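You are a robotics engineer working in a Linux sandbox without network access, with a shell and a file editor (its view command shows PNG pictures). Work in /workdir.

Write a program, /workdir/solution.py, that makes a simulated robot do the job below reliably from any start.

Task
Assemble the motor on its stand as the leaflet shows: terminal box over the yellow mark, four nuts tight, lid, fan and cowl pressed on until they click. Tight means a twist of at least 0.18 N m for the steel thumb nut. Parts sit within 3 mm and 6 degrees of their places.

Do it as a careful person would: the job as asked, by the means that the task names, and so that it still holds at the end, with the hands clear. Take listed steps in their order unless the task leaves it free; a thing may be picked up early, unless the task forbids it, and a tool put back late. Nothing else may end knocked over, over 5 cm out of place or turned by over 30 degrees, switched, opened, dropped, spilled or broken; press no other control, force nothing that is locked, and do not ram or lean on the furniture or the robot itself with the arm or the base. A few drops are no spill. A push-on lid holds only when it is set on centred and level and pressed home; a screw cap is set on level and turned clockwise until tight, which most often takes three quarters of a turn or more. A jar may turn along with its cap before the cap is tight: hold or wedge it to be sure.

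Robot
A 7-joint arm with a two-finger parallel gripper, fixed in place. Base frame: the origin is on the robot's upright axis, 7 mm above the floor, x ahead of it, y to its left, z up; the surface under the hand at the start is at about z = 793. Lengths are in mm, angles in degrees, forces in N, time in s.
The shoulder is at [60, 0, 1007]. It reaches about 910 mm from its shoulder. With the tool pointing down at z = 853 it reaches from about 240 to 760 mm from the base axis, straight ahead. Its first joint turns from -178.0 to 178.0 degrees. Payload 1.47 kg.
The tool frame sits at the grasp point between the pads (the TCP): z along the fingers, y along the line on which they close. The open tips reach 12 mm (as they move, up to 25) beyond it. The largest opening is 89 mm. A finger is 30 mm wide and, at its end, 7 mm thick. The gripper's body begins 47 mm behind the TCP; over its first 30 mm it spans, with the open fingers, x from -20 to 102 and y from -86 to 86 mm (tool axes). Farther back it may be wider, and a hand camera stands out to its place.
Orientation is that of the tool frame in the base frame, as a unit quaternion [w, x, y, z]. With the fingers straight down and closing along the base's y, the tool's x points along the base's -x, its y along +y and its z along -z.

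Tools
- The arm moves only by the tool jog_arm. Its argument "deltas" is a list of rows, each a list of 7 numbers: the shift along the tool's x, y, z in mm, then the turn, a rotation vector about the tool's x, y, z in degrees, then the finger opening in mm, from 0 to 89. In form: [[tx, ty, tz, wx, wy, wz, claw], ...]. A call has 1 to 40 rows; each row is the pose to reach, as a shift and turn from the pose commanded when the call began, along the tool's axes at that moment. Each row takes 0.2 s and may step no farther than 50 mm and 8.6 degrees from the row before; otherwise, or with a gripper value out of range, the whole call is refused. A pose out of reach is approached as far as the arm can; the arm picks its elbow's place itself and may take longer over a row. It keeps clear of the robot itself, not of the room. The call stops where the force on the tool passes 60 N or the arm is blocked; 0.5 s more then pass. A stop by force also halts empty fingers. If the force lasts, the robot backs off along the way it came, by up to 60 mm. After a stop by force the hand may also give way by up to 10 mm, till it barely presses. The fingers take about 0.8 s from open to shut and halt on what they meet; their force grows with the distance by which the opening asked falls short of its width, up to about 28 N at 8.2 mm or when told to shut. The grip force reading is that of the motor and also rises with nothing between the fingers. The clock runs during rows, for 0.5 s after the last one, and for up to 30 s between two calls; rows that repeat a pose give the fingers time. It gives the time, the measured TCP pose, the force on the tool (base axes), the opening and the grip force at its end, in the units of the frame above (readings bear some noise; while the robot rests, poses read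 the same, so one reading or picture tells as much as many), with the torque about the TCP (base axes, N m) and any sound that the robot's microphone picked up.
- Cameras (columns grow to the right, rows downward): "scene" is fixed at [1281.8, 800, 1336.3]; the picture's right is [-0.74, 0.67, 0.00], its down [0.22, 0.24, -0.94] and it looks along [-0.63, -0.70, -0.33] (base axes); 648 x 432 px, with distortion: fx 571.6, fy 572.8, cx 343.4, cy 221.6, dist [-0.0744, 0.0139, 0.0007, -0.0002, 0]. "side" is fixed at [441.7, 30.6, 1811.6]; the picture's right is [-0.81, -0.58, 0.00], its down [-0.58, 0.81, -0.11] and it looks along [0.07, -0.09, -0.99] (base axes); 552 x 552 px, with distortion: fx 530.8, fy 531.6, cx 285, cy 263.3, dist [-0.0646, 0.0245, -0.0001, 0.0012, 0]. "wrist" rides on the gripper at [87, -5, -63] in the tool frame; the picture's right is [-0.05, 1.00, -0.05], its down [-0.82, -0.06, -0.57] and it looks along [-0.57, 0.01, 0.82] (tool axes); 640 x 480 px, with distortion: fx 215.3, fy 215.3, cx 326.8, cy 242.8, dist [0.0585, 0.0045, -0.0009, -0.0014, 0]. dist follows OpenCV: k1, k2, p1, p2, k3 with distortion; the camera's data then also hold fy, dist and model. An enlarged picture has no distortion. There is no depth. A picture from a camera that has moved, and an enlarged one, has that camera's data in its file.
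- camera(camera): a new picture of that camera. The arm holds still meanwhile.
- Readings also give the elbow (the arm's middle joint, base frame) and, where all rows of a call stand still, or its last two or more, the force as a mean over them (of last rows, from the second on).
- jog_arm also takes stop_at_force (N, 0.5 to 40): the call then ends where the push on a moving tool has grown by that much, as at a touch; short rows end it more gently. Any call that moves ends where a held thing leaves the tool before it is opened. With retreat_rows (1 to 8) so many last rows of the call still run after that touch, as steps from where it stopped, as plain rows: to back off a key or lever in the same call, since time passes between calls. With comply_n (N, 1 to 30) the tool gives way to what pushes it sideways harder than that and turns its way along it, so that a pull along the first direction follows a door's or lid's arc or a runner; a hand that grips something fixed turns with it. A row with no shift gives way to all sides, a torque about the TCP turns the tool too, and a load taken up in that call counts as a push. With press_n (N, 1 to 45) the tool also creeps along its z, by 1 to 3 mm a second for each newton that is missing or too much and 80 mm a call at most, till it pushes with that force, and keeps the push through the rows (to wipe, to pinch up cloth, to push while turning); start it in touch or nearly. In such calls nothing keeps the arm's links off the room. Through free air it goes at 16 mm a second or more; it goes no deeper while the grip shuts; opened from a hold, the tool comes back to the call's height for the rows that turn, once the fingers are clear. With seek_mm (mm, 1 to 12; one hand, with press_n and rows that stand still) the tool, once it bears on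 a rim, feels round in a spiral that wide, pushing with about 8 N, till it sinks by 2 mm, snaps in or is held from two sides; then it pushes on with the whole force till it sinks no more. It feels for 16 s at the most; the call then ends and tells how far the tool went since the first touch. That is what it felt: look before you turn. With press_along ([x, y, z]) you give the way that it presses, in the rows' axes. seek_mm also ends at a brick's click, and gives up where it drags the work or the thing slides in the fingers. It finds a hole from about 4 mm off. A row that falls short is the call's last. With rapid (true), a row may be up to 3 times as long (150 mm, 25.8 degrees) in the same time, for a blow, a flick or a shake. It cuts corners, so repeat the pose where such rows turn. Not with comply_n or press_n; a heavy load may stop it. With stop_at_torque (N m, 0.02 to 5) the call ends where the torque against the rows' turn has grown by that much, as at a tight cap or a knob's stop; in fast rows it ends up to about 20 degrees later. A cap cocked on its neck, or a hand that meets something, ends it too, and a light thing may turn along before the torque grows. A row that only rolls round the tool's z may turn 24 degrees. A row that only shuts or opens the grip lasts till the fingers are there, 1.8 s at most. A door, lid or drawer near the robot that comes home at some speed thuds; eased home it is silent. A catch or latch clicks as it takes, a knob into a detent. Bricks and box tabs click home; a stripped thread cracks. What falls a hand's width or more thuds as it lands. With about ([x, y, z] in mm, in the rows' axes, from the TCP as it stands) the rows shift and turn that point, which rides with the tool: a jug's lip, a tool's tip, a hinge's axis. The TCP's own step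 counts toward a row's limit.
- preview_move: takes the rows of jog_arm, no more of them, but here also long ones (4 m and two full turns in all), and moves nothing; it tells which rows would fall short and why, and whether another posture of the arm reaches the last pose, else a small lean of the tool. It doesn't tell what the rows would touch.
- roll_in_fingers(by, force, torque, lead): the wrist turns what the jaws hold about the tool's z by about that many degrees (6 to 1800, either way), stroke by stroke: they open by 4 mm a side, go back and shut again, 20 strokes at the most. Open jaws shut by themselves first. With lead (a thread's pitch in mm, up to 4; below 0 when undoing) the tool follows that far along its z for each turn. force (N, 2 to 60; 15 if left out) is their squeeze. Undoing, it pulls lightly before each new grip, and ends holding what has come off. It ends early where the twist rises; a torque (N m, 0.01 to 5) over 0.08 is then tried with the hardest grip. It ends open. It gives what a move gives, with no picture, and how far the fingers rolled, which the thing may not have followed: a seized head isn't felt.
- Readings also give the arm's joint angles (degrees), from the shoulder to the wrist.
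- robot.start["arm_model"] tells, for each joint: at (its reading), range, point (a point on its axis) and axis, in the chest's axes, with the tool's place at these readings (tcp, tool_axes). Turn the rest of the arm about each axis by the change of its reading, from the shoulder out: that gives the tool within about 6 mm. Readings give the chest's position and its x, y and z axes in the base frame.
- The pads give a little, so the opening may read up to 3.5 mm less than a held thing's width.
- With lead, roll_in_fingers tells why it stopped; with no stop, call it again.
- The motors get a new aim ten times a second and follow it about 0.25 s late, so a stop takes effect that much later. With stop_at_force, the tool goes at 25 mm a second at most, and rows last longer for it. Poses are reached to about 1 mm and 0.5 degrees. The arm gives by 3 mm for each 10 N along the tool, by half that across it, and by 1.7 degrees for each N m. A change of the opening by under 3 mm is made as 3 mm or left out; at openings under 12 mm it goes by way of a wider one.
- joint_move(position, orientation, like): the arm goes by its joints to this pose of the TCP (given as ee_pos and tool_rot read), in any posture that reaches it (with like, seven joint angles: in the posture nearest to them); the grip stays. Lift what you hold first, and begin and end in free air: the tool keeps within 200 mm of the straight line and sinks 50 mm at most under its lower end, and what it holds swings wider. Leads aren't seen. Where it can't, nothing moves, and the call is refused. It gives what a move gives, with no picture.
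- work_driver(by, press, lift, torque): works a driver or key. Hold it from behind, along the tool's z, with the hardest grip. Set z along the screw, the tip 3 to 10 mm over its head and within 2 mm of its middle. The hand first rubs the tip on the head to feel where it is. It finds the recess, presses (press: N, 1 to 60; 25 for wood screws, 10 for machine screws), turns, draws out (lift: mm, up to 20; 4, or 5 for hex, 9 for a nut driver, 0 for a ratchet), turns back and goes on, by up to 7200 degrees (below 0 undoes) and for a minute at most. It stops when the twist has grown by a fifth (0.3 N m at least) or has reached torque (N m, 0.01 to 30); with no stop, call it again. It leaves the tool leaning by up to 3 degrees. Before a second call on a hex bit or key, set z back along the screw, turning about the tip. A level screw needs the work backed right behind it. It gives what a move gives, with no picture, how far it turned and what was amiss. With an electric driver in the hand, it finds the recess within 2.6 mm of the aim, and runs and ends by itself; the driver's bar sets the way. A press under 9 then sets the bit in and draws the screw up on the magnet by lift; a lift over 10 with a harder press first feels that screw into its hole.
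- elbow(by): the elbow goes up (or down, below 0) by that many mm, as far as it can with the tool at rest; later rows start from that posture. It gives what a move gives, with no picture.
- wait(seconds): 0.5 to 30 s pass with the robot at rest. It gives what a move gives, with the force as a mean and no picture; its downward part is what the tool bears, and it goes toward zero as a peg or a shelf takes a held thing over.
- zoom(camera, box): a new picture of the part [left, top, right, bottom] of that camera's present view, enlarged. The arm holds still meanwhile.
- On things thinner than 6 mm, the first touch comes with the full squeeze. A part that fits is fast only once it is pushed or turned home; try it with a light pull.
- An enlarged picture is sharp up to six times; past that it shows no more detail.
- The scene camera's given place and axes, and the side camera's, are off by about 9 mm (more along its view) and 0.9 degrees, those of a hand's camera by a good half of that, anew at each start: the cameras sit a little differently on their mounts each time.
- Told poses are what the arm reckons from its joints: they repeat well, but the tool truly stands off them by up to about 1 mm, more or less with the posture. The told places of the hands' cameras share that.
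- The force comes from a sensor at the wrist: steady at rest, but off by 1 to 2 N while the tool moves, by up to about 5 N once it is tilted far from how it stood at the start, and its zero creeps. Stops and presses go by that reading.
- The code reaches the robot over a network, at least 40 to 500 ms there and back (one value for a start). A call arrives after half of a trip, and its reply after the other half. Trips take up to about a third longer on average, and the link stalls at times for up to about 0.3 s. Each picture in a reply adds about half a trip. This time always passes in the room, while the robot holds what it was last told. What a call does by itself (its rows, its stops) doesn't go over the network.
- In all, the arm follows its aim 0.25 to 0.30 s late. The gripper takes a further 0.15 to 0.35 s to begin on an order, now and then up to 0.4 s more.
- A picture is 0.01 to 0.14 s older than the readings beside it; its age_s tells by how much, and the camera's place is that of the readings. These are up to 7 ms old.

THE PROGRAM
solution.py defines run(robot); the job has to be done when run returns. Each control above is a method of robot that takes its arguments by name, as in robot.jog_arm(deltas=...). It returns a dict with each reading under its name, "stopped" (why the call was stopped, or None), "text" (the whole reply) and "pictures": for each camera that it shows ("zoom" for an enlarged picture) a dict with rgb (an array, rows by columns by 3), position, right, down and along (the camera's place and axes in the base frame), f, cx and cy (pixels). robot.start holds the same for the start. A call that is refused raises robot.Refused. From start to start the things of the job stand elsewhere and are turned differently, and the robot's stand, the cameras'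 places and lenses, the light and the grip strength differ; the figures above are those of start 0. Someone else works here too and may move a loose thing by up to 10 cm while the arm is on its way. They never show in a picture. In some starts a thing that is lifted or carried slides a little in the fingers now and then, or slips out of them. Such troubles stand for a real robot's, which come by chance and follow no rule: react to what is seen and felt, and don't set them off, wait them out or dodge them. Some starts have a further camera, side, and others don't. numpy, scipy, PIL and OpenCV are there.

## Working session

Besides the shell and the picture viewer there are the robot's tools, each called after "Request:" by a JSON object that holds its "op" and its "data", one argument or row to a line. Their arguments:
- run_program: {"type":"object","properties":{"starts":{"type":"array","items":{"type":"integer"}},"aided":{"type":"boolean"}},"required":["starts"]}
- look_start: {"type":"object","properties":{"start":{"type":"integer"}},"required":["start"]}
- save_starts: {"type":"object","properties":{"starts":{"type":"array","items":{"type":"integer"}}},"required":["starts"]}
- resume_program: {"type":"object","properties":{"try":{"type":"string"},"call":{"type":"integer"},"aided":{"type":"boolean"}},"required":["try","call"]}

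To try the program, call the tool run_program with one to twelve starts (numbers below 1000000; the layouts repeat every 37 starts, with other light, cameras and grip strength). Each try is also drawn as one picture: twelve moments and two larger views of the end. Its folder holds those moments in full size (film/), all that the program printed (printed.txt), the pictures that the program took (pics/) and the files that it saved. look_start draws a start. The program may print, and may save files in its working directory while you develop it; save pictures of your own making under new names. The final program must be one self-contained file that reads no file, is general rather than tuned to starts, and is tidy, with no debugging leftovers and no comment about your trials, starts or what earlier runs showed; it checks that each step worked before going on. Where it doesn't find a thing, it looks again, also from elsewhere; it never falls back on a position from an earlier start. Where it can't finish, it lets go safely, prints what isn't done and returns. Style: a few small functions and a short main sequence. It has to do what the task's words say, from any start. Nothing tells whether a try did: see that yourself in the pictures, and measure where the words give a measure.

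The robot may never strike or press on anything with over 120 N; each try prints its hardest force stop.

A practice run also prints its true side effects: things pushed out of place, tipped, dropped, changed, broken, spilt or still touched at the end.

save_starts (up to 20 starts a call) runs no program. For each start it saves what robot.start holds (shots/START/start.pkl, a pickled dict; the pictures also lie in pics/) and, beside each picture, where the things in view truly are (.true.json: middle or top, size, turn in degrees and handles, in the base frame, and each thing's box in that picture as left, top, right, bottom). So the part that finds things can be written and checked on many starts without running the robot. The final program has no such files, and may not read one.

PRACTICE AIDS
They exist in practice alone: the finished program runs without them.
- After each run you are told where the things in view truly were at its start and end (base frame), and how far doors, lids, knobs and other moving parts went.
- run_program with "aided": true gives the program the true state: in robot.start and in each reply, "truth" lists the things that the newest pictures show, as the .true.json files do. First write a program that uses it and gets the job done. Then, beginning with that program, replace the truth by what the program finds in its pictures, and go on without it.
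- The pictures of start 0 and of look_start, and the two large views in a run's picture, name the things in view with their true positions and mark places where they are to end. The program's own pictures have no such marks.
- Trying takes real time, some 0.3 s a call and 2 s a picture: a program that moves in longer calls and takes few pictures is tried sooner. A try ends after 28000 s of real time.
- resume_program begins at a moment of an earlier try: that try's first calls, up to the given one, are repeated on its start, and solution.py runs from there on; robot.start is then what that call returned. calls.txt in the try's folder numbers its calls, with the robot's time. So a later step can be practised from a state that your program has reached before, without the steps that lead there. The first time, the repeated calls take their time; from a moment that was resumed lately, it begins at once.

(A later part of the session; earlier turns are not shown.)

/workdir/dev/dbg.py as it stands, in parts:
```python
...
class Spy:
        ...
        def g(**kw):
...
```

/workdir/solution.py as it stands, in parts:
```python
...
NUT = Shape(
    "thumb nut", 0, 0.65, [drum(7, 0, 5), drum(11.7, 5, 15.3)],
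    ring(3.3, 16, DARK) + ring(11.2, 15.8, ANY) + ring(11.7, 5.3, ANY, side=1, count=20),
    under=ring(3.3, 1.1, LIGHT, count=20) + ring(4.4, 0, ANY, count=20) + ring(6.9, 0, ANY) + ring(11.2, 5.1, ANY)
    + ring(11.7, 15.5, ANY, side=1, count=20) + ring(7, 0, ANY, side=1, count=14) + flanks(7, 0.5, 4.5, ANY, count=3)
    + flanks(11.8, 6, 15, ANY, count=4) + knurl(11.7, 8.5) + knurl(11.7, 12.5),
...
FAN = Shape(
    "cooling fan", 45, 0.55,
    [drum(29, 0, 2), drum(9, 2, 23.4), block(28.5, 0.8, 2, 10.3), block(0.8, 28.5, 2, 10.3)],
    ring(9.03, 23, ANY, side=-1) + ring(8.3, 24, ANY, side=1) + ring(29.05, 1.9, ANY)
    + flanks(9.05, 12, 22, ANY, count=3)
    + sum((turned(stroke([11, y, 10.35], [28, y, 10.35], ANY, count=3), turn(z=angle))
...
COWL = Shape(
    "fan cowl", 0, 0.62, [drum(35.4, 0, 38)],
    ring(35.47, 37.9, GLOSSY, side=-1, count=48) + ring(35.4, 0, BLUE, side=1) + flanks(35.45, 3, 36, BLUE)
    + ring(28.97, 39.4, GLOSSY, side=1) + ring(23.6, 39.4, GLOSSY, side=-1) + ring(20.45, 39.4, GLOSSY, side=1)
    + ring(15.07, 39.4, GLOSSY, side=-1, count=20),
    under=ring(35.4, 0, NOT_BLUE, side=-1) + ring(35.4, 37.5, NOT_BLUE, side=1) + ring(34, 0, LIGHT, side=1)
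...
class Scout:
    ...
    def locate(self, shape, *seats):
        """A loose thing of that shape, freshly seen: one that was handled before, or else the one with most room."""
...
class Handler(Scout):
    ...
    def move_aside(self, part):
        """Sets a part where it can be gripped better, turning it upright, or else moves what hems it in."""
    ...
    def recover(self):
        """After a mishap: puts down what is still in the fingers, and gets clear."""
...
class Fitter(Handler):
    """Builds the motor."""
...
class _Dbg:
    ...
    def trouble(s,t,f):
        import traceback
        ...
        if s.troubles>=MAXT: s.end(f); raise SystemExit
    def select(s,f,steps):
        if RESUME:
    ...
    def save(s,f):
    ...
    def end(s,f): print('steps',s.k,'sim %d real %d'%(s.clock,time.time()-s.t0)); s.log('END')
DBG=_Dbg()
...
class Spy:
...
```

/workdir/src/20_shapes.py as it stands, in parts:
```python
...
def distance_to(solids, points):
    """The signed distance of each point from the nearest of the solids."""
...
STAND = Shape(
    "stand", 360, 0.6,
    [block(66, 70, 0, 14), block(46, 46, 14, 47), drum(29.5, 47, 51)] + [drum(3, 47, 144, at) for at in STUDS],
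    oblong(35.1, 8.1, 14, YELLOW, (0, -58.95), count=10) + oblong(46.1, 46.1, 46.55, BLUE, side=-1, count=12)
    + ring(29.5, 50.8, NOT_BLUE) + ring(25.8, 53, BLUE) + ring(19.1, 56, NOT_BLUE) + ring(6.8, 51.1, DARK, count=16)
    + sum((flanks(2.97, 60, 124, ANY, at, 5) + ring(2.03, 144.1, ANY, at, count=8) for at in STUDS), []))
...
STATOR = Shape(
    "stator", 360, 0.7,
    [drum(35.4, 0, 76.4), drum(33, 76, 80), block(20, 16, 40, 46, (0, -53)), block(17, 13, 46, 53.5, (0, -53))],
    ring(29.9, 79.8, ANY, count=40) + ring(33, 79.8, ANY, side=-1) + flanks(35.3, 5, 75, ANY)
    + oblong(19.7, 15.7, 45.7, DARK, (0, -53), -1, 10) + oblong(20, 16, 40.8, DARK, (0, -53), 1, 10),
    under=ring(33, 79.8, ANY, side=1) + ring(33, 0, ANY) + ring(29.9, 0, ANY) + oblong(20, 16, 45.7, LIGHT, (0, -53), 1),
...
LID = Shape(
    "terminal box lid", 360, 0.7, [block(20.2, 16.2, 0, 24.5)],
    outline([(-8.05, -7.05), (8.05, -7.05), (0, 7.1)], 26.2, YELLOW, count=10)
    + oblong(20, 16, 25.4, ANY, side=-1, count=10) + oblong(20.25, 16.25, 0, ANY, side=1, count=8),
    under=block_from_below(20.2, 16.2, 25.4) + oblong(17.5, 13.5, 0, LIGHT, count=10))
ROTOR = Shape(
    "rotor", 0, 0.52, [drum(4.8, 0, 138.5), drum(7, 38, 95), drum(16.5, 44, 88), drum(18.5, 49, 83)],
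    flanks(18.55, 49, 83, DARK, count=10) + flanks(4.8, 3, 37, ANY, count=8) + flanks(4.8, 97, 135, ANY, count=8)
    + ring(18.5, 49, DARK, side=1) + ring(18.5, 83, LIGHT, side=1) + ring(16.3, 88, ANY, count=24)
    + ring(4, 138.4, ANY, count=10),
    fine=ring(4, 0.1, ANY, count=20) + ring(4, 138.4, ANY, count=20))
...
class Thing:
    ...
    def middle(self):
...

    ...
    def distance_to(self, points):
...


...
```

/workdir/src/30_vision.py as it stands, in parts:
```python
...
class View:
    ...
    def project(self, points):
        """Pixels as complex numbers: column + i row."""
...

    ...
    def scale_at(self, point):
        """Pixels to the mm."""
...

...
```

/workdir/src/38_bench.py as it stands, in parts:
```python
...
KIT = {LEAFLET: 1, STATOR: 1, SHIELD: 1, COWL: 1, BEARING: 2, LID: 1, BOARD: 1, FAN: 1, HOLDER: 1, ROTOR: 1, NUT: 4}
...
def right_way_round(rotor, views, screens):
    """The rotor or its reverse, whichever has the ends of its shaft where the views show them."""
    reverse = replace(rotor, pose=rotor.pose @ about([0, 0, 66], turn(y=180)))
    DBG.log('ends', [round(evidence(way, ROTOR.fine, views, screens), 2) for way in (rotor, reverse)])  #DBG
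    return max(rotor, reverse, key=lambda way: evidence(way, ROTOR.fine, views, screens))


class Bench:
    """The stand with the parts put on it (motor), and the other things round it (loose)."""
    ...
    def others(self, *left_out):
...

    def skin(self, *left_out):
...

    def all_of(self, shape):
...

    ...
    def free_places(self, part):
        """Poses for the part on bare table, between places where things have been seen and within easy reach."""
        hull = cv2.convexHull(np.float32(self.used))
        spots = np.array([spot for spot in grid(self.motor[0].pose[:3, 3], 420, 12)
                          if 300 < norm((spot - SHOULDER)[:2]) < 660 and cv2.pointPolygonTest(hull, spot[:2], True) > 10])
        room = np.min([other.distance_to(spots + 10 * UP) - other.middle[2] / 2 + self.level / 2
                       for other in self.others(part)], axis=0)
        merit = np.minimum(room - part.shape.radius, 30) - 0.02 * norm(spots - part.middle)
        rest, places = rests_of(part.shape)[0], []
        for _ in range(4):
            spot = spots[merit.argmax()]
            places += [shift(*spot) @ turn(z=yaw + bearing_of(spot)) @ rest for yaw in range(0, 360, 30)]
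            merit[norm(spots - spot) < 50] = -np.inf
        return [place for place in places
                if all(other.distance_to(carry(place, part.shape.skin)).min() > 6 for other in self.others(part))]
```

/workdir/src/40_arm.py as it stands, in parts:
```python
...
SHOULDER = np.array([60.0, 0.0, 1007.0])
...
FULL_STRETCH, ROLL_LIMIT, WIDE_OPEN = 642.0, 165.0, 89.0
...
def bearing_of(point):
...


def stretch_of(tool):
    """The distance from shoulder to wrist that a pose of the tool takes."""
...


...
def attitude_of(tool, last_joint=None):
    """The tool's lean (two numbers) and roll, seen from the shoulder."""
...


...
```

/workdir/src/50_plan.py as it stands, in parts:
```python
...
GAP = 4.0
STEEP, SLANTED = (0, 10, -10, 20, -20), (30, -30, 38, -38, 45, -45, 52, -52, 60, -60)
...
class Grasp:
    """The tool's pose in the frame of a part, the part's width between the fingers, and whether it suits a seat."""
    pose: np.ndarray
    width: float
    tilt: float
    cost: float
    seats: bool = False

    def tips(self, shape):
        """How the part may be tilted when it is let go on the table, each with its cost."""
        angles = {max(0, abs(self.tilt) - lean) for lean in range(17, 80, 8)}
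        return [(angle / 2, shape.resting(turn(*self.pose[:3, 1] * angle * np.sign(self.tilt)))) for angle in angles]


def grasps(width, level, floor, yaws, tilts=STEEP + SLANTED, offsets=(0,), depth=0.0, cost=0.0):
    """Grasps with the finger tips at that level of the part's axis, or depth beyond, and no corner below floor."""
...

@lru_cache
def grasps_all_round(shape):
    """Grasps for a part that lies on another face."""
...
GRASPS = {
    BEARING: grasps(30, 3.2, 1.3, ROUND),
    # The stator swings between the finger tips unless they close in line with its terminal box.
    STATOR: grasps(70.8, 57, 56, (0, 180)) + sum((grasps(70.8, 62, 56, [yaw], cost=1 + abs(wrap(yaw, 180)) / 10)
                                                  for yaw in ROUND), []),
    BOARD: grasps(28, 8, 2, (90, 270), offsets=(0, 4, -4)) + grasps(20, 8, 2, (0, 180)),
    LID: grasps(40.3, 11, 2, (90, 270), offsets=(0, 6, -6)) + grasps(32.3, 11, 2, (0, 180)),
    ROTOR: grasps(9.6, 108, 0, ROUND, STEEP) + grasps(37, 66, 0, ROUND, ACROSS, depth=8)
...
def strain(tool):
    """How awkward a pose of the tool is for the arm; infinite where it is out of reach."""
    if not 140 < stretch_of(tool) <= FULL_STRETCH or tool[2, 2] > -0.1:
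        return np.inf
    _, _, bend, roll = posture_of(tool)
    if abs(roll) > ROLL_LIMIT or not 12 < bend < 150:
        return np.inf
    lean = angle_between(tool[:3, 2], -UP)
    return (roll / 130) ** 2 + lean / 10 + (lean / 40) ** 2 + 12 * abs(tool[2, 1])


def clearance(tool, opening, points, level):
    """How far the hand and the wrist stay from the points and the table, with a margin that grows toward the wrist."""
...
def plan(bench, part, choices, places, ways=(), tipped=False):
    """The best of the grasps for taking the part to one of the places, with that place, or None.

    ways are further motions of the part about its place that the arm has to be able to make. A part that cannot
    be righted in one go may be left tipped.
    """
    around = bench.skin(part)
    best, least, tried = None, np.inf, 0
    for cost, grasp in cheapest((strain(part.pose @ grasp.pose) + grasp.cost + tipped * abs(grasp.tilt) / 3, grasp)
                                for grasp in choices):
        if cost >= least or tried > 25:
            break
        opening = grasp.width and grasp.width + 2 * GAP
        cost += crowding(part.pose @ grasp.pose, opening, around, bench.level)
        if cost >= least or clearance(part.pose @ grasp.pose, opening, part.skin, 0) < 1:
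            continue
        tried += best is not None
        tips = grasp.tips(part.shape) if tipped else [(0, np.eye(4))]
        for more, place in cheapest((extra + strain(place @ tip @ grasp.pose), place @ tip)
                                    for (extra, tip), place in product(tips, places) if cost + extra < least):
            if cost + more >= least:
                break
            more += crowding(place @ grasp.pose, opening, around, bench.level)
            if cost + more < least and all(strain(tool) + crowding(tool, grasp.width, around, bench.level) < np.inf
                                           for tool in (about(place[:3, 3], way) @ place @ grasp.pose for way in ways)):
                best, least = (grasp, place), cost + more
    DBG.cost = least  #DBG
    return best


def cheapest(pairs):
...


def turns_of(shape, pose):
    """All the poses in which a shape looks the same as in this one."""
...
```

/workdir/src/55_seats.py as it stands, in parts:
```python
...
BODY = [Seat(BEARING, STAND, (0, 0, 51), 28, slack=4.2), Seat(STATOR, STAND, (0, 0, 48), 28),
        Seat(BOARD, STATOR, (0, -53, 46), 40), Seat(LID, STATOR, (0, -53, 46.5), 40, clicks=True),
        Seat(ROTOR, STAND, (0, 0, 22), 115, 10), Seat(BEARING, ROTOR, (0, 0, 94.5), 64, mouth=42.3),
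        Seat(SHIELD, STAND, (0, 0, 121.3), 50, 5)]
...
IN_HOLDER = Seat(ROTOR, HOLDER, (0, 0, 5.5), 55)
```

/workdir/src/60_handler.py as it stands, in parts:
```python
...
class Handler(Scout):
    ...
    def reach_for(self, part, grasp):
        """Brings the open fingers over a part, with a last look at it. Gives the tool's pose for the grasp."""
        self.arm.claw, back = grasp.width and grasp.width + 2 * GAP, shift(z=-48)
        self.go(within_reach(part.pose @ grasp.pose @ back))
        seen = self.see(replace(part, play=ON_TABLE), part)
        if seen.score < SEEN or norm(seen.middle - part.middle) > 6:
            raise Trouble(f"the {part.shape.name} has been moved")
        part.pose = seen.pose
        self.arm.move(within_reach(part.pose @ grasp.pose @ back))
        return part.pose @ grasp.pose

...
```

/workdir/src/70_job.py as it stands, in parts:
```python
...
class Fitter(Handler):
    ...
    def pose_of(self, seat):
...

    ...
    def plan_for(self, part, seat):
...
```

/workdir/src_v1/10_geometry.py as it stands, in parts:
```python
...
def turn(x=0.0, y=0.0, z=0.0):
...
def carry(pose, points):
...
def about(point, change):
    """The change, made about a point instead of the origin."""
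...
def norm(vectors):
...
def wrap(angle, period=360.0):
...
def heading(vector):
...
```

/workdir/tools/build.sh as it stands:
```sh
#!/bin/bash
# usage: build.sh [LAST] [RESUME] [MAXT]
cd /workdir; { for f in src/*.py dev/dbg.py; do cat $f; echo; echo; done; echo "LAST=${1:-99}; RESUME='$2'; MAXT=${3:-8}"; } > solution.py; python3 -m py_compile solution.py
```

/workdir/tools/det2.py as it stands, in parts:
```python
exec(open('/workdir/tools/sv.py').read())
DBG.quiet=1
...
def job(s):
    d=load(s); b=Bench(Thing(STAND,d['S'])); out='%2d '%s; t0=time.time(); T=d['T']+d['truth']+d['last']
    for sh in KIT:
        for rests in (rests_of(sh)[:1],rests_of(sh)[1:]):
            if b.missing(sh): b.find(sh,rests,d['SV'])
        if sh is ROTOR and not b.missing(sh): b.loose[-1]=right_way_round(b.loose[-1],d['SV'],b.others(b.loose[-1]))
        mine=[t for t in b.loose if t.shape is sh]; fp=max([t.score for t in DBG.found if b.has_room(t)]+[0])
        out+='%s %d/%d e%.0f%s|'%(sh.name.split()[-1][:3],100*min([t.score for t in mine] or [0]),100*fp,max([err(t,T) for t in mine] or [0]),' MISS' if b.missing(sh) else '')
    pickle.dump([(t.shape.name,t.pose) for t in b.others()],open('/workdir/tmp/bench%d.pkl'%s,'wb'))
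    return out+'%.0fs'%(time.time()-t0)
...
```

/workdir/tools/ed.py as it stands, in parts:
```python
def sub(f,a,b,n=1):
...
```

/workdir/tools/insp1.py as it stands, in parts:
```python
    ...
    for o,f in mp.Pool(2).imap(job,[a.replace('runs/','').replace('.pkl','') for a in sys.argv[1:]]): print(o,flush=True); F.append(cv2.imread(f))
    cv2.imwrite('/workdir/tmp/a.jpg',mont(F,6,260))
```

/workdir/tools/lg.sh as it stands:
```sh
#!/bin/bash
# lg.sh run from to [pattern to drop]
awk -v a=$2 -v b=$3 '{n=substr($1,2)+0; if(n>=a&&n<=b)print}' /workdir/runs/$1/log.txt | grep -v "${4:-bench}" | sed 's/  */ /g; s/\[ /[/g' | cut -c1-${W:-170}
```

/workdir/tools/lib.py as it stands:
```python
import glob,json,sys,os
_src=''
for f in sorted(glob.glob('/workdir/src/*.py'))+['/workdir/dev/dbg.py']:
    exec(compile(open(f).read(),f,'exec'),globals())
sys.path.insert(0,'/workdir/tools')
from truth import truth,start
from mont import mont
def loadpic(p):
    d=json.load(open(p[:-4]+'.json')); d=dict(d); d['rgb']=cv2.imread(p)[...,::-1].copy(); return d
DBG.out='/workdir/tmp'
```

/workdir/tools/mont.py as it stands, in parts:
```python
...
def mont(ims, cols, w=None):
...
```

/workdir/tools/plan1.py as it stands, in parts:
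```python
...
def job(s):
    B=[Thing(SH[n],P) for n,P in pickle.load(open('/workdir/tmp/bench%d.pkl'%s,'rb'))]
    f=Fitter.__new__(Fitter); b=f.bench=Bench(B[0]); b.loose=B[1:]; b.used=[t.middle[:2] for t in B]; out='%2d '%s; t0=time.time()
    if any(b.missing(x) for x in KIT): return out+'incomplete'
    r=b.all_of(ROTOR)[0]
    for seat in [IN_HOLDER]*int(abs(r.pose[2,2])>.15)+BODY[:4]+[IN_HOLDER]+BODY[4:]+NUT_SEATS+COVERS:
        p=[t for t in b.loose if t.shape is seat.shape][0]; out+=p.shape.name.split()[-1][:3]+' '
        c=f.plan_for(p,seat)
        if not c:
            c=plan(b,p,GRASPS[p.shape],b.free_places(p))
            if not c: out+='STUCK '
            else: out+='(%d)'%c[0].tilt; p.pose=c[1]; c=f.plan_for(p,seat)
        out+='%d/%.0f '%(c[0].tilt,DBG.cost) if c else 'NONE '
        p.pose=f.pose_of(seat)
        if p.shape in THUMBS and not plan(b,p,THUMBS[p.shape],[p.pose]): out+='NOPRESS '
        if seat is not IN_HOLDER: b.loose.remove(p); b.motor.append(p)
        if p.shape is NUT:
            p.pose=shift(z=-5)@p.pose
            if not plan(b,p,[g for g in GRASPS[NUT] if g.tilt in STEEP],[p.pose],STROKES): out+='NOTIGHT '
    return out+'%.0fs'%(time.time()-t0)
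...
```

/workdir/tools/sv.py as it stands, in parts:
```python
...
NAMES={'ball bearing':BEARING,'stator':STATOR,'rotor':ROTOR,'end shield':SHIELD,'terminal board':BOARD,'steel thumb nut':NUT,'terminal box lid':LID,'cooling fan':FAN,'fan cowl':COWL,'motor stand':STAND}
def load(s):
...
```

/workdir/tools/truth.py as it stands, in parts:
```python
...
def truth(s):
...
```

Request:
{"op": "resume_program", "data": {
  "try": "041_start9",
  "call": 683
}}

```text
start 9: the program ran to its end; ended at 2327 s after 191 calls; force stops 0; side effects: mo nut3 on the floor; mo nut1 is still touched; picture: runs/042_start9/film.png
truly, at the start (base frame, mm): ball bearing middle [411.0, 111.0, 799.0], turned -117.0 degrees; ball bearing middle [398.0, 385.0, 799.0], turned 76.0 degrees; stator middle [604.0, 277.0, 835.0], turned -69.0 degrees; rotor middle [458.0, 220.0, 813.0], turned 135.0 degrees; end shield middle [597.0, -40.0, 804.0], turned 158.0 degrees; terminal board middle [732.0, 315.0, 805.0], turned -35.0 degrees; steel thumb nut middle [622.0, 361.0, 803.0], turned -63.0 degrees; steel thumb nut middle [625.0, -134.0, 803.0], turned 143.0 degrees; steel thumb nut middle [696.0, 133.0, 803.0], turned 163.0 degrees; steel thumb nut middle [453.0, -49.0, 803.0], turned -42.0 degrees; terminal box lid middle [377.0, 222.0, 808.0], turned 143.0 degrees; cooling fan middle [513.0, -152.0, 807.0], turned 12.0 degrees; fan cowl middle [726.0, -56.0, 814.0], turned -5.0 degrees; motor stand middle [593.0, 111.0, 867.0], turned -97.0 degrees
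truly, at the end (base frame, mm): ball bearing middle [607.0, 113.0, 915.0], turned -11.0 degrees; stator middle [590.0, 110.0, 883.0], turned -81.0 degrees; rotor middle [607.0, 113.0, 886.0], turned -119.0 degrees; end shield middle [780.0, 68.0, 804.0], turned -68.0 degrees; steel thumb nut middle [622.0, 361.0, 803.0], turned -63.0 degrees; steel thumb nut middle [551.0, 79.0, 941.0], turned -172.0 degrees; steel thumb nut middle [694.0, 140.0, 803.0], turned 169.0 degrees; steel thumb nut middle [529.0, 391.0, 7.0], turned 17.0 degrees; terminal box lid middle [554.0, 105.0, 902.0], turned -81.0 degrees; cooling fan middle [558.0, -114.0, 809.0], turned -120.0 degrees; fan cowl middle [507.0, -31.0, 830.0], turned 71.0 degrees; motor stand middle [607.0, 113.0, 867.0], turned -80.0 degrees; leaflet middle [915.0, 205.0, 927.0], turned -83.0 degrees
TROUBLE step 12 call 45: the nut did not catch the thread <run_nut_on>
TROUBLE step 12 call 74: the nut did not catch the thread <run_nut_on>
TROUBLE step 12 call 105: the nut did not catch the thread <run_nut_on>
TROUBLE step 12 call 133: the nut did not catch the thread <run_nut_on>
TROUBLE step 12 call 162: the nut did not catch the thread <run_nut_on>
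TROUBLE step 12 call 191: the nut did not catch the thread <run_nut_on>
steps 12 sim 2326 real 1250
```

```bash
cd /workdir && tools/lg.sh 042_start9 0 46 "STEP\|take$\|bench"
cat > dev/exp2.py <<'EOF'

def run(robot):
    robot=Spy(robot); f=Fitter(robot); DBG.select(f,[])
    for shape in (NUT,FAN,COWL):
        part=None
        for k in range(5):
          try:
            part=f.locate(shape)
            if part.pose[2,2]>0.99: break
            f.move_aside(part)
          except f.mishaps as e:
            DBG.trouble(e,f); f.recover()
    DBG.k-=1; DBG.save(f); DBG.end(f)
EOF
tools/build.sh 99 /workdir/runs/039_start9/st02_c36.pkl 10; cat dev/exp2.py >> solution.py
```

```text
[9] hunches 178:0.77 178:0.74 178:0.74 43:0.50 1:0.46 38:0.44 2:0.41 1:0.39 1:0.39 35:0.27 92:0.22 85:0.14 93:0.03
[9] hunches 179:0.76 3:0.37 3:0.37
[9] fit001 thumb nut [587.08 -148.67 810.84] yaw -13.2 tilt 178.7 score 0.76 revisit
[9] sits? thumb nut [221.02 65.19 -124.34] tilt 178.7 yaw 0.0 score 0.76
[9] PLAN seat on stand thumb nut none
[9] PLAN aside thumb nut w 23.7 tilt 124 cost 112.7 r553 att [46. 30. 124.] bend 107 -> r605 att [0. 17. 0.] bend 83 tip 107
[13] fit002 thumb nut [587.26 -149.09 810.84] yaw -15.1 tilt 178.7 score 0.71 see
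[17] took thumb nut opening 23.2 off [0.07 0.25 -0.01 0.16 0.21 -0.31]
[28] hunches 3:0.93 3:0.93 2:0.93 41:0.61 38:0.57 39:0.57 178:0.44 180:0.43 179:0.42 87:0.29 82:0.24 83:0.20 105:-0.03
[28] hunches 3:0.93 178:0.47 177:0.46
[28] hunches 0:0.95
[28] fit005 thumb nut [670.81 -97.67 794.45] yaw -0.0 tilt 0.0 score 0.95 revisit
[28] PLAN seat on stand thumb nut w 23.7 tilt 0 cost 0.0 r618 att [-0. 0. -6.] bend 54 -> r498 att [-0. -0. 13.] bend 64 tip 0
[30] fit006 thumb nut [670.42 -97.88 794.45] yaw -0.0 tilt 0.0 score 0.90 see
[34] took thumb nut opening 23.6 off [-0.21 0.43 0.02 -0.11 0.01 0.09]
[38] fit009 thumb nut [552.38 78.61 957.22] yaw 173.6 tilt 0.2 score 1.13 check_load
[38] slid 0.17 [-0.5 0.16 -0.23 0.05 0.18 0. ] opening 23.6
[39] fit010 stand [593.25 111.22 795.18] yaw -97.6 tilt 0.0 score 0.01 see
[39] base moved [-0.58 -0.12 -0. -0. -0. 0.01]
[41] gap -2.9 [0. 0.3 -0.3] [-0.03 -0.23]
[45] TROUBLE step 12 call 45: the nut did not catch the thread <run_nut_on> 
```

Request:
{"op": "resume_program", "data": {
  "try": "039_start9",
  "call": 241
}}

```text
start 9: the program ran to its end; ended at 878 s after 59 calls; force stops 0; side effects: none; picture: runs/043_start9/film.png
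truly, at the start (base frame, mm): ball bearing middle [411.0, 111.0, 799.0], turned -117.0 degrees; ball bearing middle [398.0, 385.0, 799.0], turned 76.0 degrees; stator middle [604.0, 277.0, 835.0], turned -69.0 degrees; rotor middle [458.0, 220.0, 813.0], turned 135.0 degrees; end shield middle [597.0, -40.0, 804.0], turned 158.0 degrees; terminal board middle [732.0, 315.0, 805.0], turned -35.0 degrees; steel thumb nut middle [622.0, 361.0, 803.0], turned -63.0 degrees; steel thumb nut middle [625.0, -134.0, 803.0], turned 143.0 degrees; steel thumb nut middle [696.0, 133.0, 803.0], turned 163.0 degrees; steel thumb nut middle [453.0, -49.0, 803.0], turned -42.0 degrees; terminal box lid middle [377.0, 222.0, 808.0], turned 143.0 degrees; cooling fan middle [513.0, -152.0, 807.0], turned 12.0 degrees; fan cowl middle [726.0, -56.0, 814.0], turned -5.0 degrees; motor stand middle [593.0, 111.0, 867.0], turned -97.0 degrees
truly, at the end (base frame, mm): ball bearing middle [411.0, 111.0, 799.0], turned -117.0 degrees; ball bearing middle [398.0, 385.0, 799.0], turned 76.0 degrees; stator middle [604.0, 277.0, 835.0], turned -69.0 degrees; rotor middle [458.0, 220.0, 813.0], turned 135.0 degrees; end shield middle [447.0, 324.0, 804.0], turned 129.0 degrees; terminal board middle [531.0, 330.0, 809.0], turned -54.0 degrees; steel thumb nut middle [622.0, 361.0, 803.0], turned -63.0 degrees; steel thumb nut middle [587.0, -149.0, 803.0], turned -62.0 degrees; steel thumb nut middle [696.0, 133.0, 803.0], turned 163.0 degrees; steel thumb nut middle [453.0, -49.0, 803.0], turned -42.0 degrees; terminal box lid middle [603.0, -55.0, 815.0], turned -36.0 degrees; cooling fan middle [532.0, -140.0, 807.0], turned -72.0 degrees; fan cowl middle [437.0, 51.0, 814.0],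 turned 15.0 degrees; motor stand middle [593.0, 111.0, 867.0], turned -97.0 degrees
steps 2 sim 877 real 168
```

```bash
cd /workdir && tools/lg.sh 043_start9 10 60 "STEP\|take$\|bench\|hunches"; sed -i 's/if g.tilt in STEEP/if g.seats/' tools/plan1.py; python3 tools/det2.py; python3 tools/plan1.py
```

```text
[15] fit002 cooling fan [566.27 -111.92 818.09] yaw -48.6 tilt 149.5 score 1.31 revisit
[15] PLAN aside cooling fan w 58 tilt 84 cost 74.0 r507 att [41. -52. 47.] bend 54 -> r503 att [8. 32. -14.] bend 91 tip 51
[19] fit003 cooling fan [566.6 -112.47 818.1 ] yaw -49.6 tilt 149.5 score 1.19 see
[23] took cooling fan opening 57.4 off [-0.24 0.55 0.25 0.72 -0.01 -0.11]
[34] fit006 cooling fan [532.93 -139.68 795.05] yaw 18.4 tilt 0.0 score 1.06 revisit
[42] fit007 fan cowl [526.17 -37.58 830.68] yaw -109.3 tilt 89.8 score 0.95 revisit
[42] PLAN aside fan cowl w 70.8 tilt 20 cost 23.6 r432 att [-26. -66. -6.] bend 57 -> r387 att [5. 19. -15.] bend 63 tip 0
[44] fit008 fan cowl [526.33 -37.76 830.52] yaw -109.3 tilt 89.8 score 1.20 see
[48] took fan cowl opening 71.3 off [-0.4 0.17 0.34 -0.23 -0.15 0.23]
[59] fit011 fan cowl [437.22 51.1 794.95] yaw 7.1 tilt 0.0 score 1.13 revisit
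[59] END
 3 lea 116/0 e22|sta 88/43 e1|shi 102/0 e1|cow 108/25 e1|bea 103/0 e2|lid 96/0 e1|boa 98/0 e0|fan 100/46 e2|hol 110/0 e-1|rot 99/17 e0|nut 91/51 e1|70s
 6 lea 111/0 e24|sta 102/34 e1|shi 103/41 e1|cow 103/0 e2|bea 93/0 e2|lid 95/40 e2|boa 110/0 e1|fan 111/52 e1|hol 120/35 e-1|rot 102/50 e3|nut 100/74 e2|100s
 7 lea 113/0 e22|sta 92/0 e0|shi 101/41 e1|cow 109/0 e1|bea 106/0 e1|lid 106/41 e1|boa 104/0 e1|fan 103/46 e0|hol 100/0 e-1|rot 106/44 e1|nut 90/74 e2|67s
 8 lea 113/0 e23|sta 106/32 e1|shi 103/0 e0|cow 110/0 e1|bea 105/0 e1|lid 106/0 e1|boa 114/29 e1|fan 102/49 e1|hol 113/0 e-1|rot 94/32 e1|nut 87/67 e1|68s
14 lea 115/0 e22|sta 101/0 e1|shi 104/0 e0|cow 112/0 e0|bea 104/0 e1|lid 99/0 e0|boa 109/0 e1|fan 102/0 e1|hol 99/0 e-1|rot 98/0 e1|nut 103/47 e1|70s
16 lea 109/0 e23|sta 88/38 e2|shi 82/34 e3|cow 86/0 e2|bea 95/0 e3|lid 100/0 e3|boa 108/0 e2|fan 104/42 e2|hol 109/0 e-1|rot 97/30 e2|nut 90/83 e232|66s
17 lea 110/0 e-1|sta 109/39 e0|shi 109/43 e0|cow 113/0 e0|bea 102/0 e1|lid 106/0 e0|boa 113/0 e1|fan 105/45 e1|hol 113/16 e-1|rot 90/24 e1|nut 103/81 e1|64s
21 lea 113/0 e22|sta 100/0 e1|shi 119/45 e0|cow 115/0 e1|bea 108/0 e0|lid 104/0 e1|boa 118/0 e0|fan 118/39 e0|hol 119/0 e-1|rot 105/25 e0|nut 120/43 e1|72s
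22 lea 112/0 e-1|sta 94/45 e1|shi 110/47 e1|cow 116/30 e0|bea 107/0 e1|lid 104/0 e1|boa 114/0 e0|fan 118/50 e1|hol 105/0 e-1|rot 101/30 e0|nut 93/74 e2|66s
25 lea 114/0 e22|sta 103/25 e0|shi 107/42 e0|cow 109/0 e0|bea 104/0 e1|lid 107/28 e1|boa 111/0 e0|fan 106/0 e0|hol 107/0 e-1|rot 103/54 e0|nut 98/57 e1|65s
27 lea 114/52 e22|sta 98/45 e0|shi 115/31 e0|cow 112/0 e1|bea 102/35 e1|lid 105/0 e1|boa 104/0 e1|fan 107/39 e1|hol 113/0 e-1|rot 110/29 e0|nut 87/50 e2|60s
29 lea 117/0 e23|sta 99/0 e0|shi 104/35 e1|cow 103/29 e1|bea 99/0 e1|lid 98/0 e2|boa 108/0 e1|fan 98/0 e1|hol 117/0 e-1|rot 91/49 e1|nut 109/83 e2|97s
30 lea 109/0 e-1|sta 105/0 e1|shi 102/42 e1|cow 101/41 e0|bea 99/0 e1|lid 105/0 e1|boa 109/0 e1|fan 104/0 e1|hol 100/0 e-1|rot 82/41 e1|nut 88/56 e1|64s
31 lea 113/0 e23|sta 102/0 e1|shi 100/47 e1|cow 112/0 e1|bea 107/37 e3|lid 102/0 e2|boa 112/0 e2|fan 108/46 e1|hol 0/0 e0 MISS|rot 84/56 e1|nut 109/45 e3|103s
32 lea 114/9 e22|sta 103/47 e2|shi 101/48 e2|cow 105/0 e1|bea 99/0 e2|lid 99/0 e2|boa 105/0 e1|fan 103/0 e1|hol 121/0 e-1|rot 109/18 e2|nut 87/45 e2|70s
Still running in the background as job /tmp/bash_jobs.1000/a2d3f1282746 (pid 8284).
```

```bash
cd /workdir && tail -17 /tmp/bash_jobs.1000/a2d3f1282746/stdout; cat /tmp/bash_jobs.1000/a2d3f1282746/stderr; cat > tmp/t.py <<'EOF'
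exec(open('/workdir/tools/sv.py').read())
SH={s.name:s for s in [*KIT,STAND]}
ims=[]
def cr(v,p,r,txt):
    u=v.project(p); h=r*v.scale_at(p); k=200/h
    im=cv2.warpAffine(v.picture['rgb'][...,::-1],np.array([[k,0,200-k*u.real],[0,k,200-k*u.imag]]),(400,400),flags=cv2.INTER_CUBIC); cv2.putText(im,txt,(2,15),0,0.6,(0,255,255),1); return im
for s,name,r in ((3,'rotor',190),(14,'rotor',190),(31,'rotor',110),(8,'terminal box lid',160),(16,'thumb nut',0),(17,'rotor',190)):
    d=load(s); B=[Thing(SH[n],P) for n,P in pickle.load(open('/workdir/tmp/bench%d.pkl'%s,'rb'))]
    P=[t.middle for t in B if t.shape.name==name]
    if not r:
        T=[np.array(o['centre']) for o in d['T']+d['truth']+d['last'] if o['name']=='steel thumb nut']; r=70
        P=[p for p in P if min(norm(p-t) for t in T)>10]+[t for t in T if min(norm(p-t) for p in P)>10][:1]
    for p in P:
        V=sorted(d['SV'],key=lambda v:abs(v.project(p)-(320+240j))); print(s,p,norm((p-SHOULDER)[:2]),[t.pose[:3,2] for t in B if t.shape is ROTOR])
        ims+=[cr(v,p,r,str(s)) for v in V[:1+(s==31)]]
cv2.imwrite('/workdir/tmp/a.jpg',mont(ims,4))
EOF
rm -f tmp/a.jpg; python3 tmp/t.py
```

```text
35 lea 117/60 e23|sta 102/0 e1|shi 103/0 e1|cow 109/34 e0|bea 100/0 e1|lid 108/0 e1|boa 102/0 e1|fan 103/32 e0|hol 109/30 e-1|rot 104/0 e1|nut 85/73 e2|64s
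 3 bea 0/1 sta (-38)0/0 boa 0/5 lid 0/2 rot STUCK NONE rot 0/0 bea (-30)0/3 shi 0/1 nut -10/2 nut 0/0 nut 0/0 nut 0/0 fan 0/0 cow 0/0 8s
 6 bea 0/1 sta -20/5 boa 0/6 lid 0/2 rot -75/17 rot 0/0 bea 0/3 shi 0/1 nut 0/0 nut 0/1 nut 0/0 nut 0/0 fan 0/0 cow 0/0 5s
 7 bea 0/1 sta (-30)0/1 boa 0/5 lid 0/2 rot -55/13 rot -10/2 bea 0/3 shi 0/1 nut -20/5 nut 0/0 nut -20/5 nut -10/2 fan 0/0 cow 0/0 12s
 8 bea 0/1 sta (-20)0/0 boa 0/5 lid STUCK NONE rot -55/13 rot 0/0 bea 0/3 shi 0/1 nut 0/0 nut 0/0 nut -10/2 nut 0/0 fan 0/0 cow 0/0 9s
14 bea 0/1 sta 0/1 boa 0/5 lid 0/1 rot STUCK NONE rot 0/0 bea -10/8 shi 0/1 nut 0/0 nut 0/0 nut 0/0 nut 0/0 fan 0/0 cow 0/0 6s
16 bea 0/1 sta 0/1 boa 0/5 lid (0)0/2 rot (85)75/25 rot 0/0 bea 0/3 shi 0/1 nut 0/1 nut 0/0 nut 0/2 nut 0/0 fan 0/0 cow 0/0 7s
17 bea 0/1 sta -20/5 boa 0/5 lid 0/1 rot 65/25 rot 0/0 bea 0/3 shi 0/1 nut 0/0 nut 0/0 nut 0/0 nut 0/0 fan 0/0 cow 0/0 6s
21 bea 0/1 sta (-10)20/6 boa 0/5 lid 0/2 rot -75/16 rot 0/0 bea 0/2 shi 0/1 nut 0/0 nut 0/0 nut 0/0 nut 0/0 fan 0/0 cow 0/0 6s
22 bea 0/1 sta (-30)0/1 boa (-30)0/5 lid 0/2 rot -75/15 rot 0/0 bea (-20)0/3 shi 0/1 nut 0/0 nut 0/0 nut -10/2 nut 0/0 fan 0/0 cow 0/0 7s
25 bea 0/1 sta 0/0 boa 0/5 lid 0/2 rot 45/13 rot 0/0 bea 0/2 shi 0/1 nut 0/0 nut 0/0 nut 0/0 nut 0/0 fan 0/0 cow 0/0 6s
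27 bea 0/1 sta 0/1 boa 0/5 lid 0/3 rot (85)75/25 rot 0/0 bea 0/3 shi 0/1 nut 0/0 nut 0/0 nut 0/0 nut 0/0 fan 0/0 cow 0/0 6s
29 rot (75)75/25 bea 0/1 sta -20/5 boa -10/9 lid 0/2 rot 0/0 rot 0/0 bea 0/3 shi 0/1 nut (-30)0/0 nut 0/0 nut -10/2 nut 0/0 fan 0/0 cow 0/0 8s
30 bea 0/1 sta 0/1 boa 0/6 lid 0/3 rot 55/13 rot 0/0 bea 0/2 shi 0/1 nut 0/0 nut 0/0 nut 0/0 nut 0/0 fan 0/0 cow 0/0 6s
31 incomplete
32 bea 0/1 sta 0/1 boa 0/5 lid -10/3 rot (85)-65/13 rot 0/0 bea 0/3 shi 0/1 nut 0/0 nut 0/0 nut 0/0 nut 0/0 fan 0/0 cow 0/0 6s
35 bea 0/1 sta 0/1 boa 0/5 lid 0/2 rot 75/39 rot 0/0 bea 0/3 shi 0/1 nut 0/0 nut 10/4 nut 0/0 nut 0/0 fan 0/0 cow 0/0 7s
3 [279.14 583.93 820.63] 623.6923549115277 [array([ 0.5 , -0.87, -0.  ])]
14 [683.11 224.13 820.61] 662.1970936249455 [array([ 0.4 , -0.92, -0.  ])]
31 [617.23 347.7  865.99] 656.8126592203341 [array([-0.27, -0.02,  0.96])]
8 [509.03 756.91 812.91] 880.0829461411422 [array([-0.39,  0.92, -0.  ])]
16 [560.37 138.52 799.07] 519.184867840548 [array([0.97, 0.26, 0.  ])]
16 [337. 200. 800.] 341.65626000411584 [array([0.97, 0.26, 0.  ])]
17 [466.37 279.48 810.23] 493.2023727536561 [array([-1.  , -0.01, -0.  ])]
```

View /workdir/tmp/a.jpg

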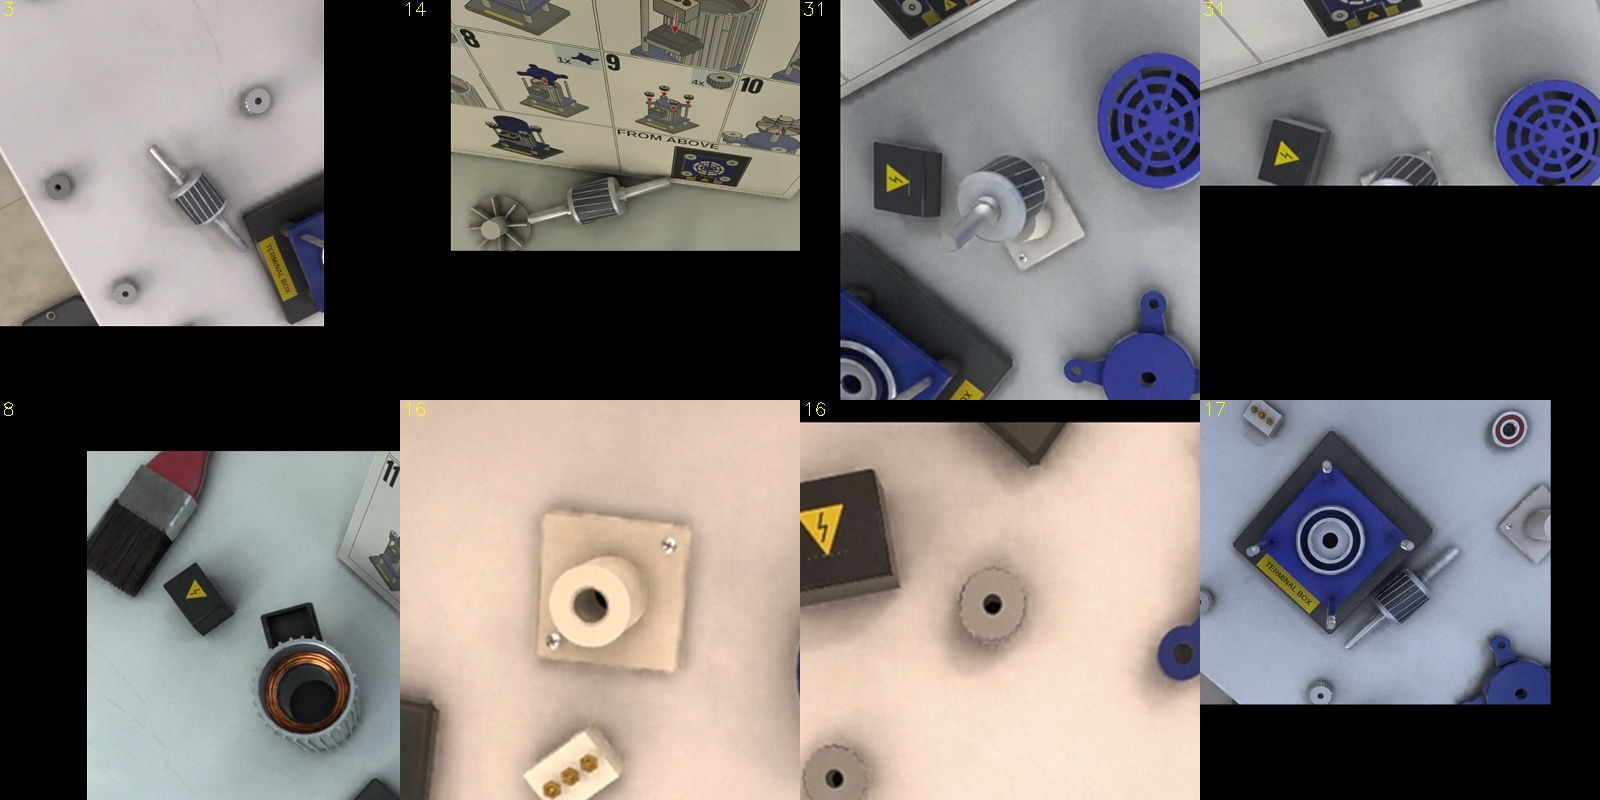

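```bash
cd /workdir && cat > tmp/t.py <<'EOF'
exec(open('/workdir/tools/sv.py').read())
SH={s.name:s for s in [*KIT,STAND]}
for s,sh,n in ((3,ROTOR,4),(14,ROTOR,4),(8,LID,3)):
    B=[Thing(SH[n],P) for n,P in pickle.load(open('/workdir/tmp/bench%d.pkl'%s,'rb'))]
    f=Fitter.__new__(Fitter); b=f.bench=Bench(B[0]); b.loose=B[1:]; b.used=[t.middle[:2] for t in B]
    for seat in BODY[:n]:
        p=[t for t in b.loose if t.shape is seat.shape][0]; p.pose=f.pose_of(seat); b.loose.remove(p); b.motor.append(p)
    p=b.all_of(sh)[0]; P=b.free_places(p); around=b.skin(p); print(s,'places',len(P),{tuple(x[:2,3].round(-1)) for x in P[::12]})
    L=cheapest((strain(p.pose@g.pose)+g.cost,g) for g in GRASPS[sh]); print(len(L))
    R=[(round(c,1),g.width,g.tilt,round(clearance(p.pose@g.pose,g.width+8,around,b.level),1),round(clearance(p.pose@g.pose,g.width+8,p.skin,0),1)) for c,g in L]
    print(str(R[:5]).replace('np.float64',''),str([r for r in R if r[3]>.4][:6]).replace('np.float64',''))
    if sh is LID: print(sorted((round(stretch_of(p.pose@g.pose)),g.tilt,g.width) for g in GRASPS[sh])[:24:3])
EOF
python3 tmp/t.py
```

```text
3 places 37 {(np.float64(260.0), np.float64(600.0)), (np.float64(270.0), np.float64(300.0)), (np.float64(220.0), np.float64(550.0)), (np.float64(200.0), np.float64(480.0))}
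195
[((0.7), 37, 85, (23.6), (4.0)), ((1.4), 37, -85, (-19.4), (4.0)), ((1.9), 37, 75, (3.0), (4.0)), ((2.4), 37, -75, (-24.0), (4.0)), ((3.3), 37, 65, (-16.1), (4.0))] [((0.7), 37, 85, (23.6), (4.0)), ((1.9), 37, 75, (3.0), (4.0)), ((4.9), 37, 85, (13.8), (4.0)), ((5.0), 37, 85, (10.0), (4.0)), ((21.6), 9.6, 85, (3.0), (3.9))]
14 places 46 {(np.float64(460.0), np.float64(420.0)), (np.float64(430.0), np.float64(460.0)), (np.float64(340.0), np.float64(330.0)), (np.float64(570.0), np.float64(360.0))}
116
[((0.9), 37, -85, (-1.1), (4.0)), ((1.1), 37, 85, (-1.1), (4.0)), ((2.0), 37, -75, (-7.4), (4.0)), ((2.3), 37, 75, (-3.3), (4.0)), ((3.2), 37, -65, (-15.4), (4.0))] [((5.2), 37, -85, (2.2), (4.0)), ((5.5), 37, 85, (2.2), (4.0))]
8 places 48 {(np.float64(270.0), np.float64(620.0)), (np.float64(250.0), np.float64(380.0)), (np.float64(300.0), np.float64(400.0)), (np.float64(420.0), np.float64(250.0))}
4
[((7.1), 32.3, -52, (-51.9), (3.8)), ((7.7), 32.3, 52, (-180.6), (3.8)), ((8.7), 32.3, -60, (-55.0), (3.8)), ((8.7), 32.3, 60, (-277.7), (3.8))] []
[(630, -60, 32.3), (639, 52, 32.3), (666, -38, 32.3), (689, 30, 32.3), (743, -60, 40.3), (744, 60, 40.3), (745, 52, 40.3), (746, 52, 40.3)]
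```

```bash
cd /workdir && cat > tmp/t2.py <<'EOF'
exec(open('/workdir/tools/sv.py').read())
for s in range(37):
    T=truth(s); st=[o for o in T if o['name']=='motor stand']
    far=sorted({(round(norm((np.array(o['centre'])-SHOULDER)[:2])),o['name'].split()[-1][:3]) for o in T if o['name'] in NAMES},reverse=True)
    if far[0][0]>760: print(s,'stand',[round(norm((np.array(o['centre'])-SHOULDER)[:2])) for o in st][:1],' '.join('%s%d'%(n,r) for r,n in far if r>740),end=' | ')
SH={s.name:s for s in [*KIT,STAND]}
B=[Thing(SH[n],P) for n,P in pickle.load(open('/workdir/tmp/bench8.pkl','rb'))]
p=[t for t in B if t.shape is LID][0]
print()
for c,g in cheapest((strain(p.pose@g.pose)+g.cost,g) for g in GRASPS[LID]):
    print(g.tilt,attitude_of(p.pose@g.pose),[(t.shape.name,round(clearance(p.pose@g.pose,40,t.skin,0))) for t in B if clearance(p.pose@g.pose,40,t.skin,0)<3],round(clearance(p.pose@g.pose,40,p.skin,B[0].pose[2,3])))
EOF
python3 tmp/t2.py
```

```text
3 stand [612] sta821 bea816 | 7 stand [] sta782 nut763 | 8 stand [623] lid881 sta796 | 13 stand [550] bea769 | 17 stand [] sta771 | 20 stand [631] sta814 | 22 stand [] sta811 boa791 bea768 | 29 stand [620] nut823 sta745 | 33 stand [580] nut766 boa763 | 36 stand [626] bea782 | 
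-52 [ 20.81 -47.65  23.6 ] [('stand', -52), ('stator', -26)] 4
52 [  20.81  -47.65 -156.4 ] [('stand', -52), ('stator', -26)] -181
-60 [ 24.06 -54.96  23.64] [('stand', -55), ('stator', -38)] 4
60 [  24.06  -54.96 -156.36] [('stand', -55), ('stator', -38)] -278
```

```bash
cd /workdir && cat > tmp/e.py <<'EOF'
exec(open('/workdir/tools/ed.py').read())
P='src/50_plan.py'
sub(P,'''    seats: bool = False

''','''    seats: bool = False
    gap: float = GAP

    @property
    def opening(self):
        return self.width and self.width + 2 * self.gap

''')
sub(P,'''@lru_cache
def grasps_all_round''','''def askew(width, level):
    """Grasps for a box that can't be reached squarely: the closing fingers turn it."""
    return [replace(grasp, gap=GAP + abs(skew) / 3.5) for skew in (12, -12, 24, -24)
            for grasp in grasps(width, level, 2, (skew, skew + 180), SLANTED, cost=10 + abs(skew))]


@lru_cache
def grasps_all_round''')
sub(P,"grasps(20, 8, 2, (0, 180)),","grasps(20, 8, 2, (0, 180)) + askew(20, 8),")
sub(P,"grasps(32.3, 11, 2, (0, 180)),","grasps(32.3, 11, 2, (0, 180)) + askew(32.3, 11),")
sub(P,"        opening = grasp.width and grasp.width + 2 * GAP\n","")
sub(P,"grasp.pose, opening,","grasp.pose, grasp.opening,",0)
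sub(P,"if not 140 < stretch_of(tool) <= FULL_STRETCH or tool[2, 2] > -0.1:","if tool[2, 2] > -0.1 or not 140 < stretch_of(tool) <= FULL_STRETCH:")
sub('src/60_handler.py',"grasp.width and grasp.width + 2 * GAP, shift","grasp.opening, shift")
B='src/38_bench.py'
sub(B,"about([0, 0, 66], turn(y=180))","about([0, 0, 66], turn(x=180))")
sub(B,'''        return [place for place in places
                if all(other.distance_to(carry(place, part.shape.skin)).min() > 6 for other in self.others(part))]''',
'''        places = [place for place in places
                  if all(other.distance_to(carry(place, part.shape.skin)).min() > 6 for other in self.others(part))]
        return [rolled for place in places for rolled in turns_of(ROTOR, place)] if part.shape is ROTOR else places''')
EOF
python3 tmp/e.py; python3 tools/plan1.py 3 14 8 16 27 32
```

```text
 3 bea 0/1 sta (-38)0/0 boa 0/5 lid 0/2 rot (85)75/25 rot 0/0 bea (-30)0/3 shi 0/1 nut -10/2 nut 0/0 nut 0/0 nut 0/0 fan 0/0 cow 0/0 8s
14 bea 0/1 sta 0/1 boa 0/5 lid 0/1 rot (-85)NONE rot 0/0 bea -10/8 shi 0/1 nut 0/0 nut 0/0 nut 0/0 nut 0/0 fan 0/0 cow 0/0 6s
 8 bea 0/1 sta (-20)0/0 boa 0/5 lid STUCK NONE rot -55/13 rot 0/0 bea 0/3 shi 0/1 nut 0/0 nut 0/0 nut -10/2 nut 0/0 fan 0/0 cow 0/0 9s
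16 bea 0/1 sta 0/1 boa 0/5 lid (0)0/2 rot (85)75/25 rot 0/0 bea 0/3 shi 0/1 nut 0/1 nut 0/0 nut 0/2 nut 0/0 fan 0/0 cow 0/0 7s
27 bea 0/1 sta 0/1 boa 0/5 lid 0/3 rot (85)75/25 rot 0/0 bea 0/3 shi 0/1 nut 0/0 nut 0/0 nut 0/0 nut 0/0 fan 0/0 cow 0/0 6s
32 bea 0/1 sta 0/1 boa 0/5 lid -10/3 rot (85)75/25 rot 0/0 bea 0/3 shi 0/1 nut 0/0 nut 0/0 nut 0/0 nut 0/0 fan 0/0 cow 0/0 6s
```

```bash
cd /workdir && cat > tmp/t2.py <<'EOF'
exec(open('/workdir/tools/sv.py').read())
SH={s.name:s for s in [*KIT,STAND]}
B=[Thing(SH[n],P) for n,P in pickle.load(open('/workdir/tmp/bench8.pkl','rb'))]
p=[t for t in B if t.shape is LID][0]; print(B[0].pose[:3,3],heading(B[0].pose[:3,0]))
around=np.concatenate([t.skin for t in B if t.shape not in (LID,STATOR)])
for c,g in cheapest((strain(p.pose@g.pose)+g.cost,g) for g in GRASPS[LID]+sum((grasps(32.3,l,2,(y,y+180),(-45,-48,45,48),offsets=(0,10,-10)) for y in (0,-12,12,-24,24,36,-36) for l in (18,)),[])):
    a=attitude_of(p.pose@g.pose); cl=clearance(p.pose@g.pose,g.opening,around,B[0].pose[2,3])
    if abs(a[2])<90 and cl>-30: print(g.tilt,a.round(),round(cl),round(clearance(p.pose@g.pose,g.opening,p.skin,0),1),round(stretch_of(p.pose@g.pose)),g.cost,end=' | ')
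for s in (14,3):
    B=[Thing(SH[n],P) for n,P in pickle.load(open('/workdir/tmp/bench%d.pkl'%s,'rb'))]
    f=Fitter.__new__(Fitter); b=f.bench=Bench(B[0]); b.loose=B[1:]; b.used=[t.middle[:2] for t in B]; r=b.all_of(ROTOR)[0]; print()
    for P in b.free_places(r)[::24][:24]:
        r.pose=P; c=f.plan_for(r,IN_HOLDER); print('r%d y%d:%.0f'%(norm((r.middle-SHOULDER)[:2]),round(wrap(heading(P[:3,2])-bearing_of(r.middle))),DBG.cost),end=' ')
EOF
python3 tmp/t2.py
```

```text
[446.68 488.72 800.65] -86.30284270176998
-45 [-10. -44. -13.] -21 -2.8 640 0.0 | -45 [-10. -44. -13.] -23 -2.1 631 0.5 | 
r644 y60:14 r642 y90:13 r639 y-150:12 r640 y-120:12 r642 y-90:14 r660 y0:inf r660 y30:inf r659 y60:inf r655 y120:inf r654 y150:inf r654 y-180:30 r659 y-60:14 r660 y-30:inf r525 y120:13 r524 y150:13 r529 y-60:13 r530 y-30:27 
r642 y0:14 r642 y30:14 r641 y60:13 r637 y120:12 r636 y150:12 r636 y-180:25 r636 y-150:12 r637 y-120:15 r639 y-90:13 r641 y-60:13 r642 y-30:14 r598 y30:13 r595 y90:13 r594 y120:13 r592 y150:12 r592 y-150:12 r595 y-90:13 r597 y-60:13 r598 y-30:13 r554 y0:13 r553 y60:13 r551 y90:13 r548 y150:12 r550 y-120:13 
```

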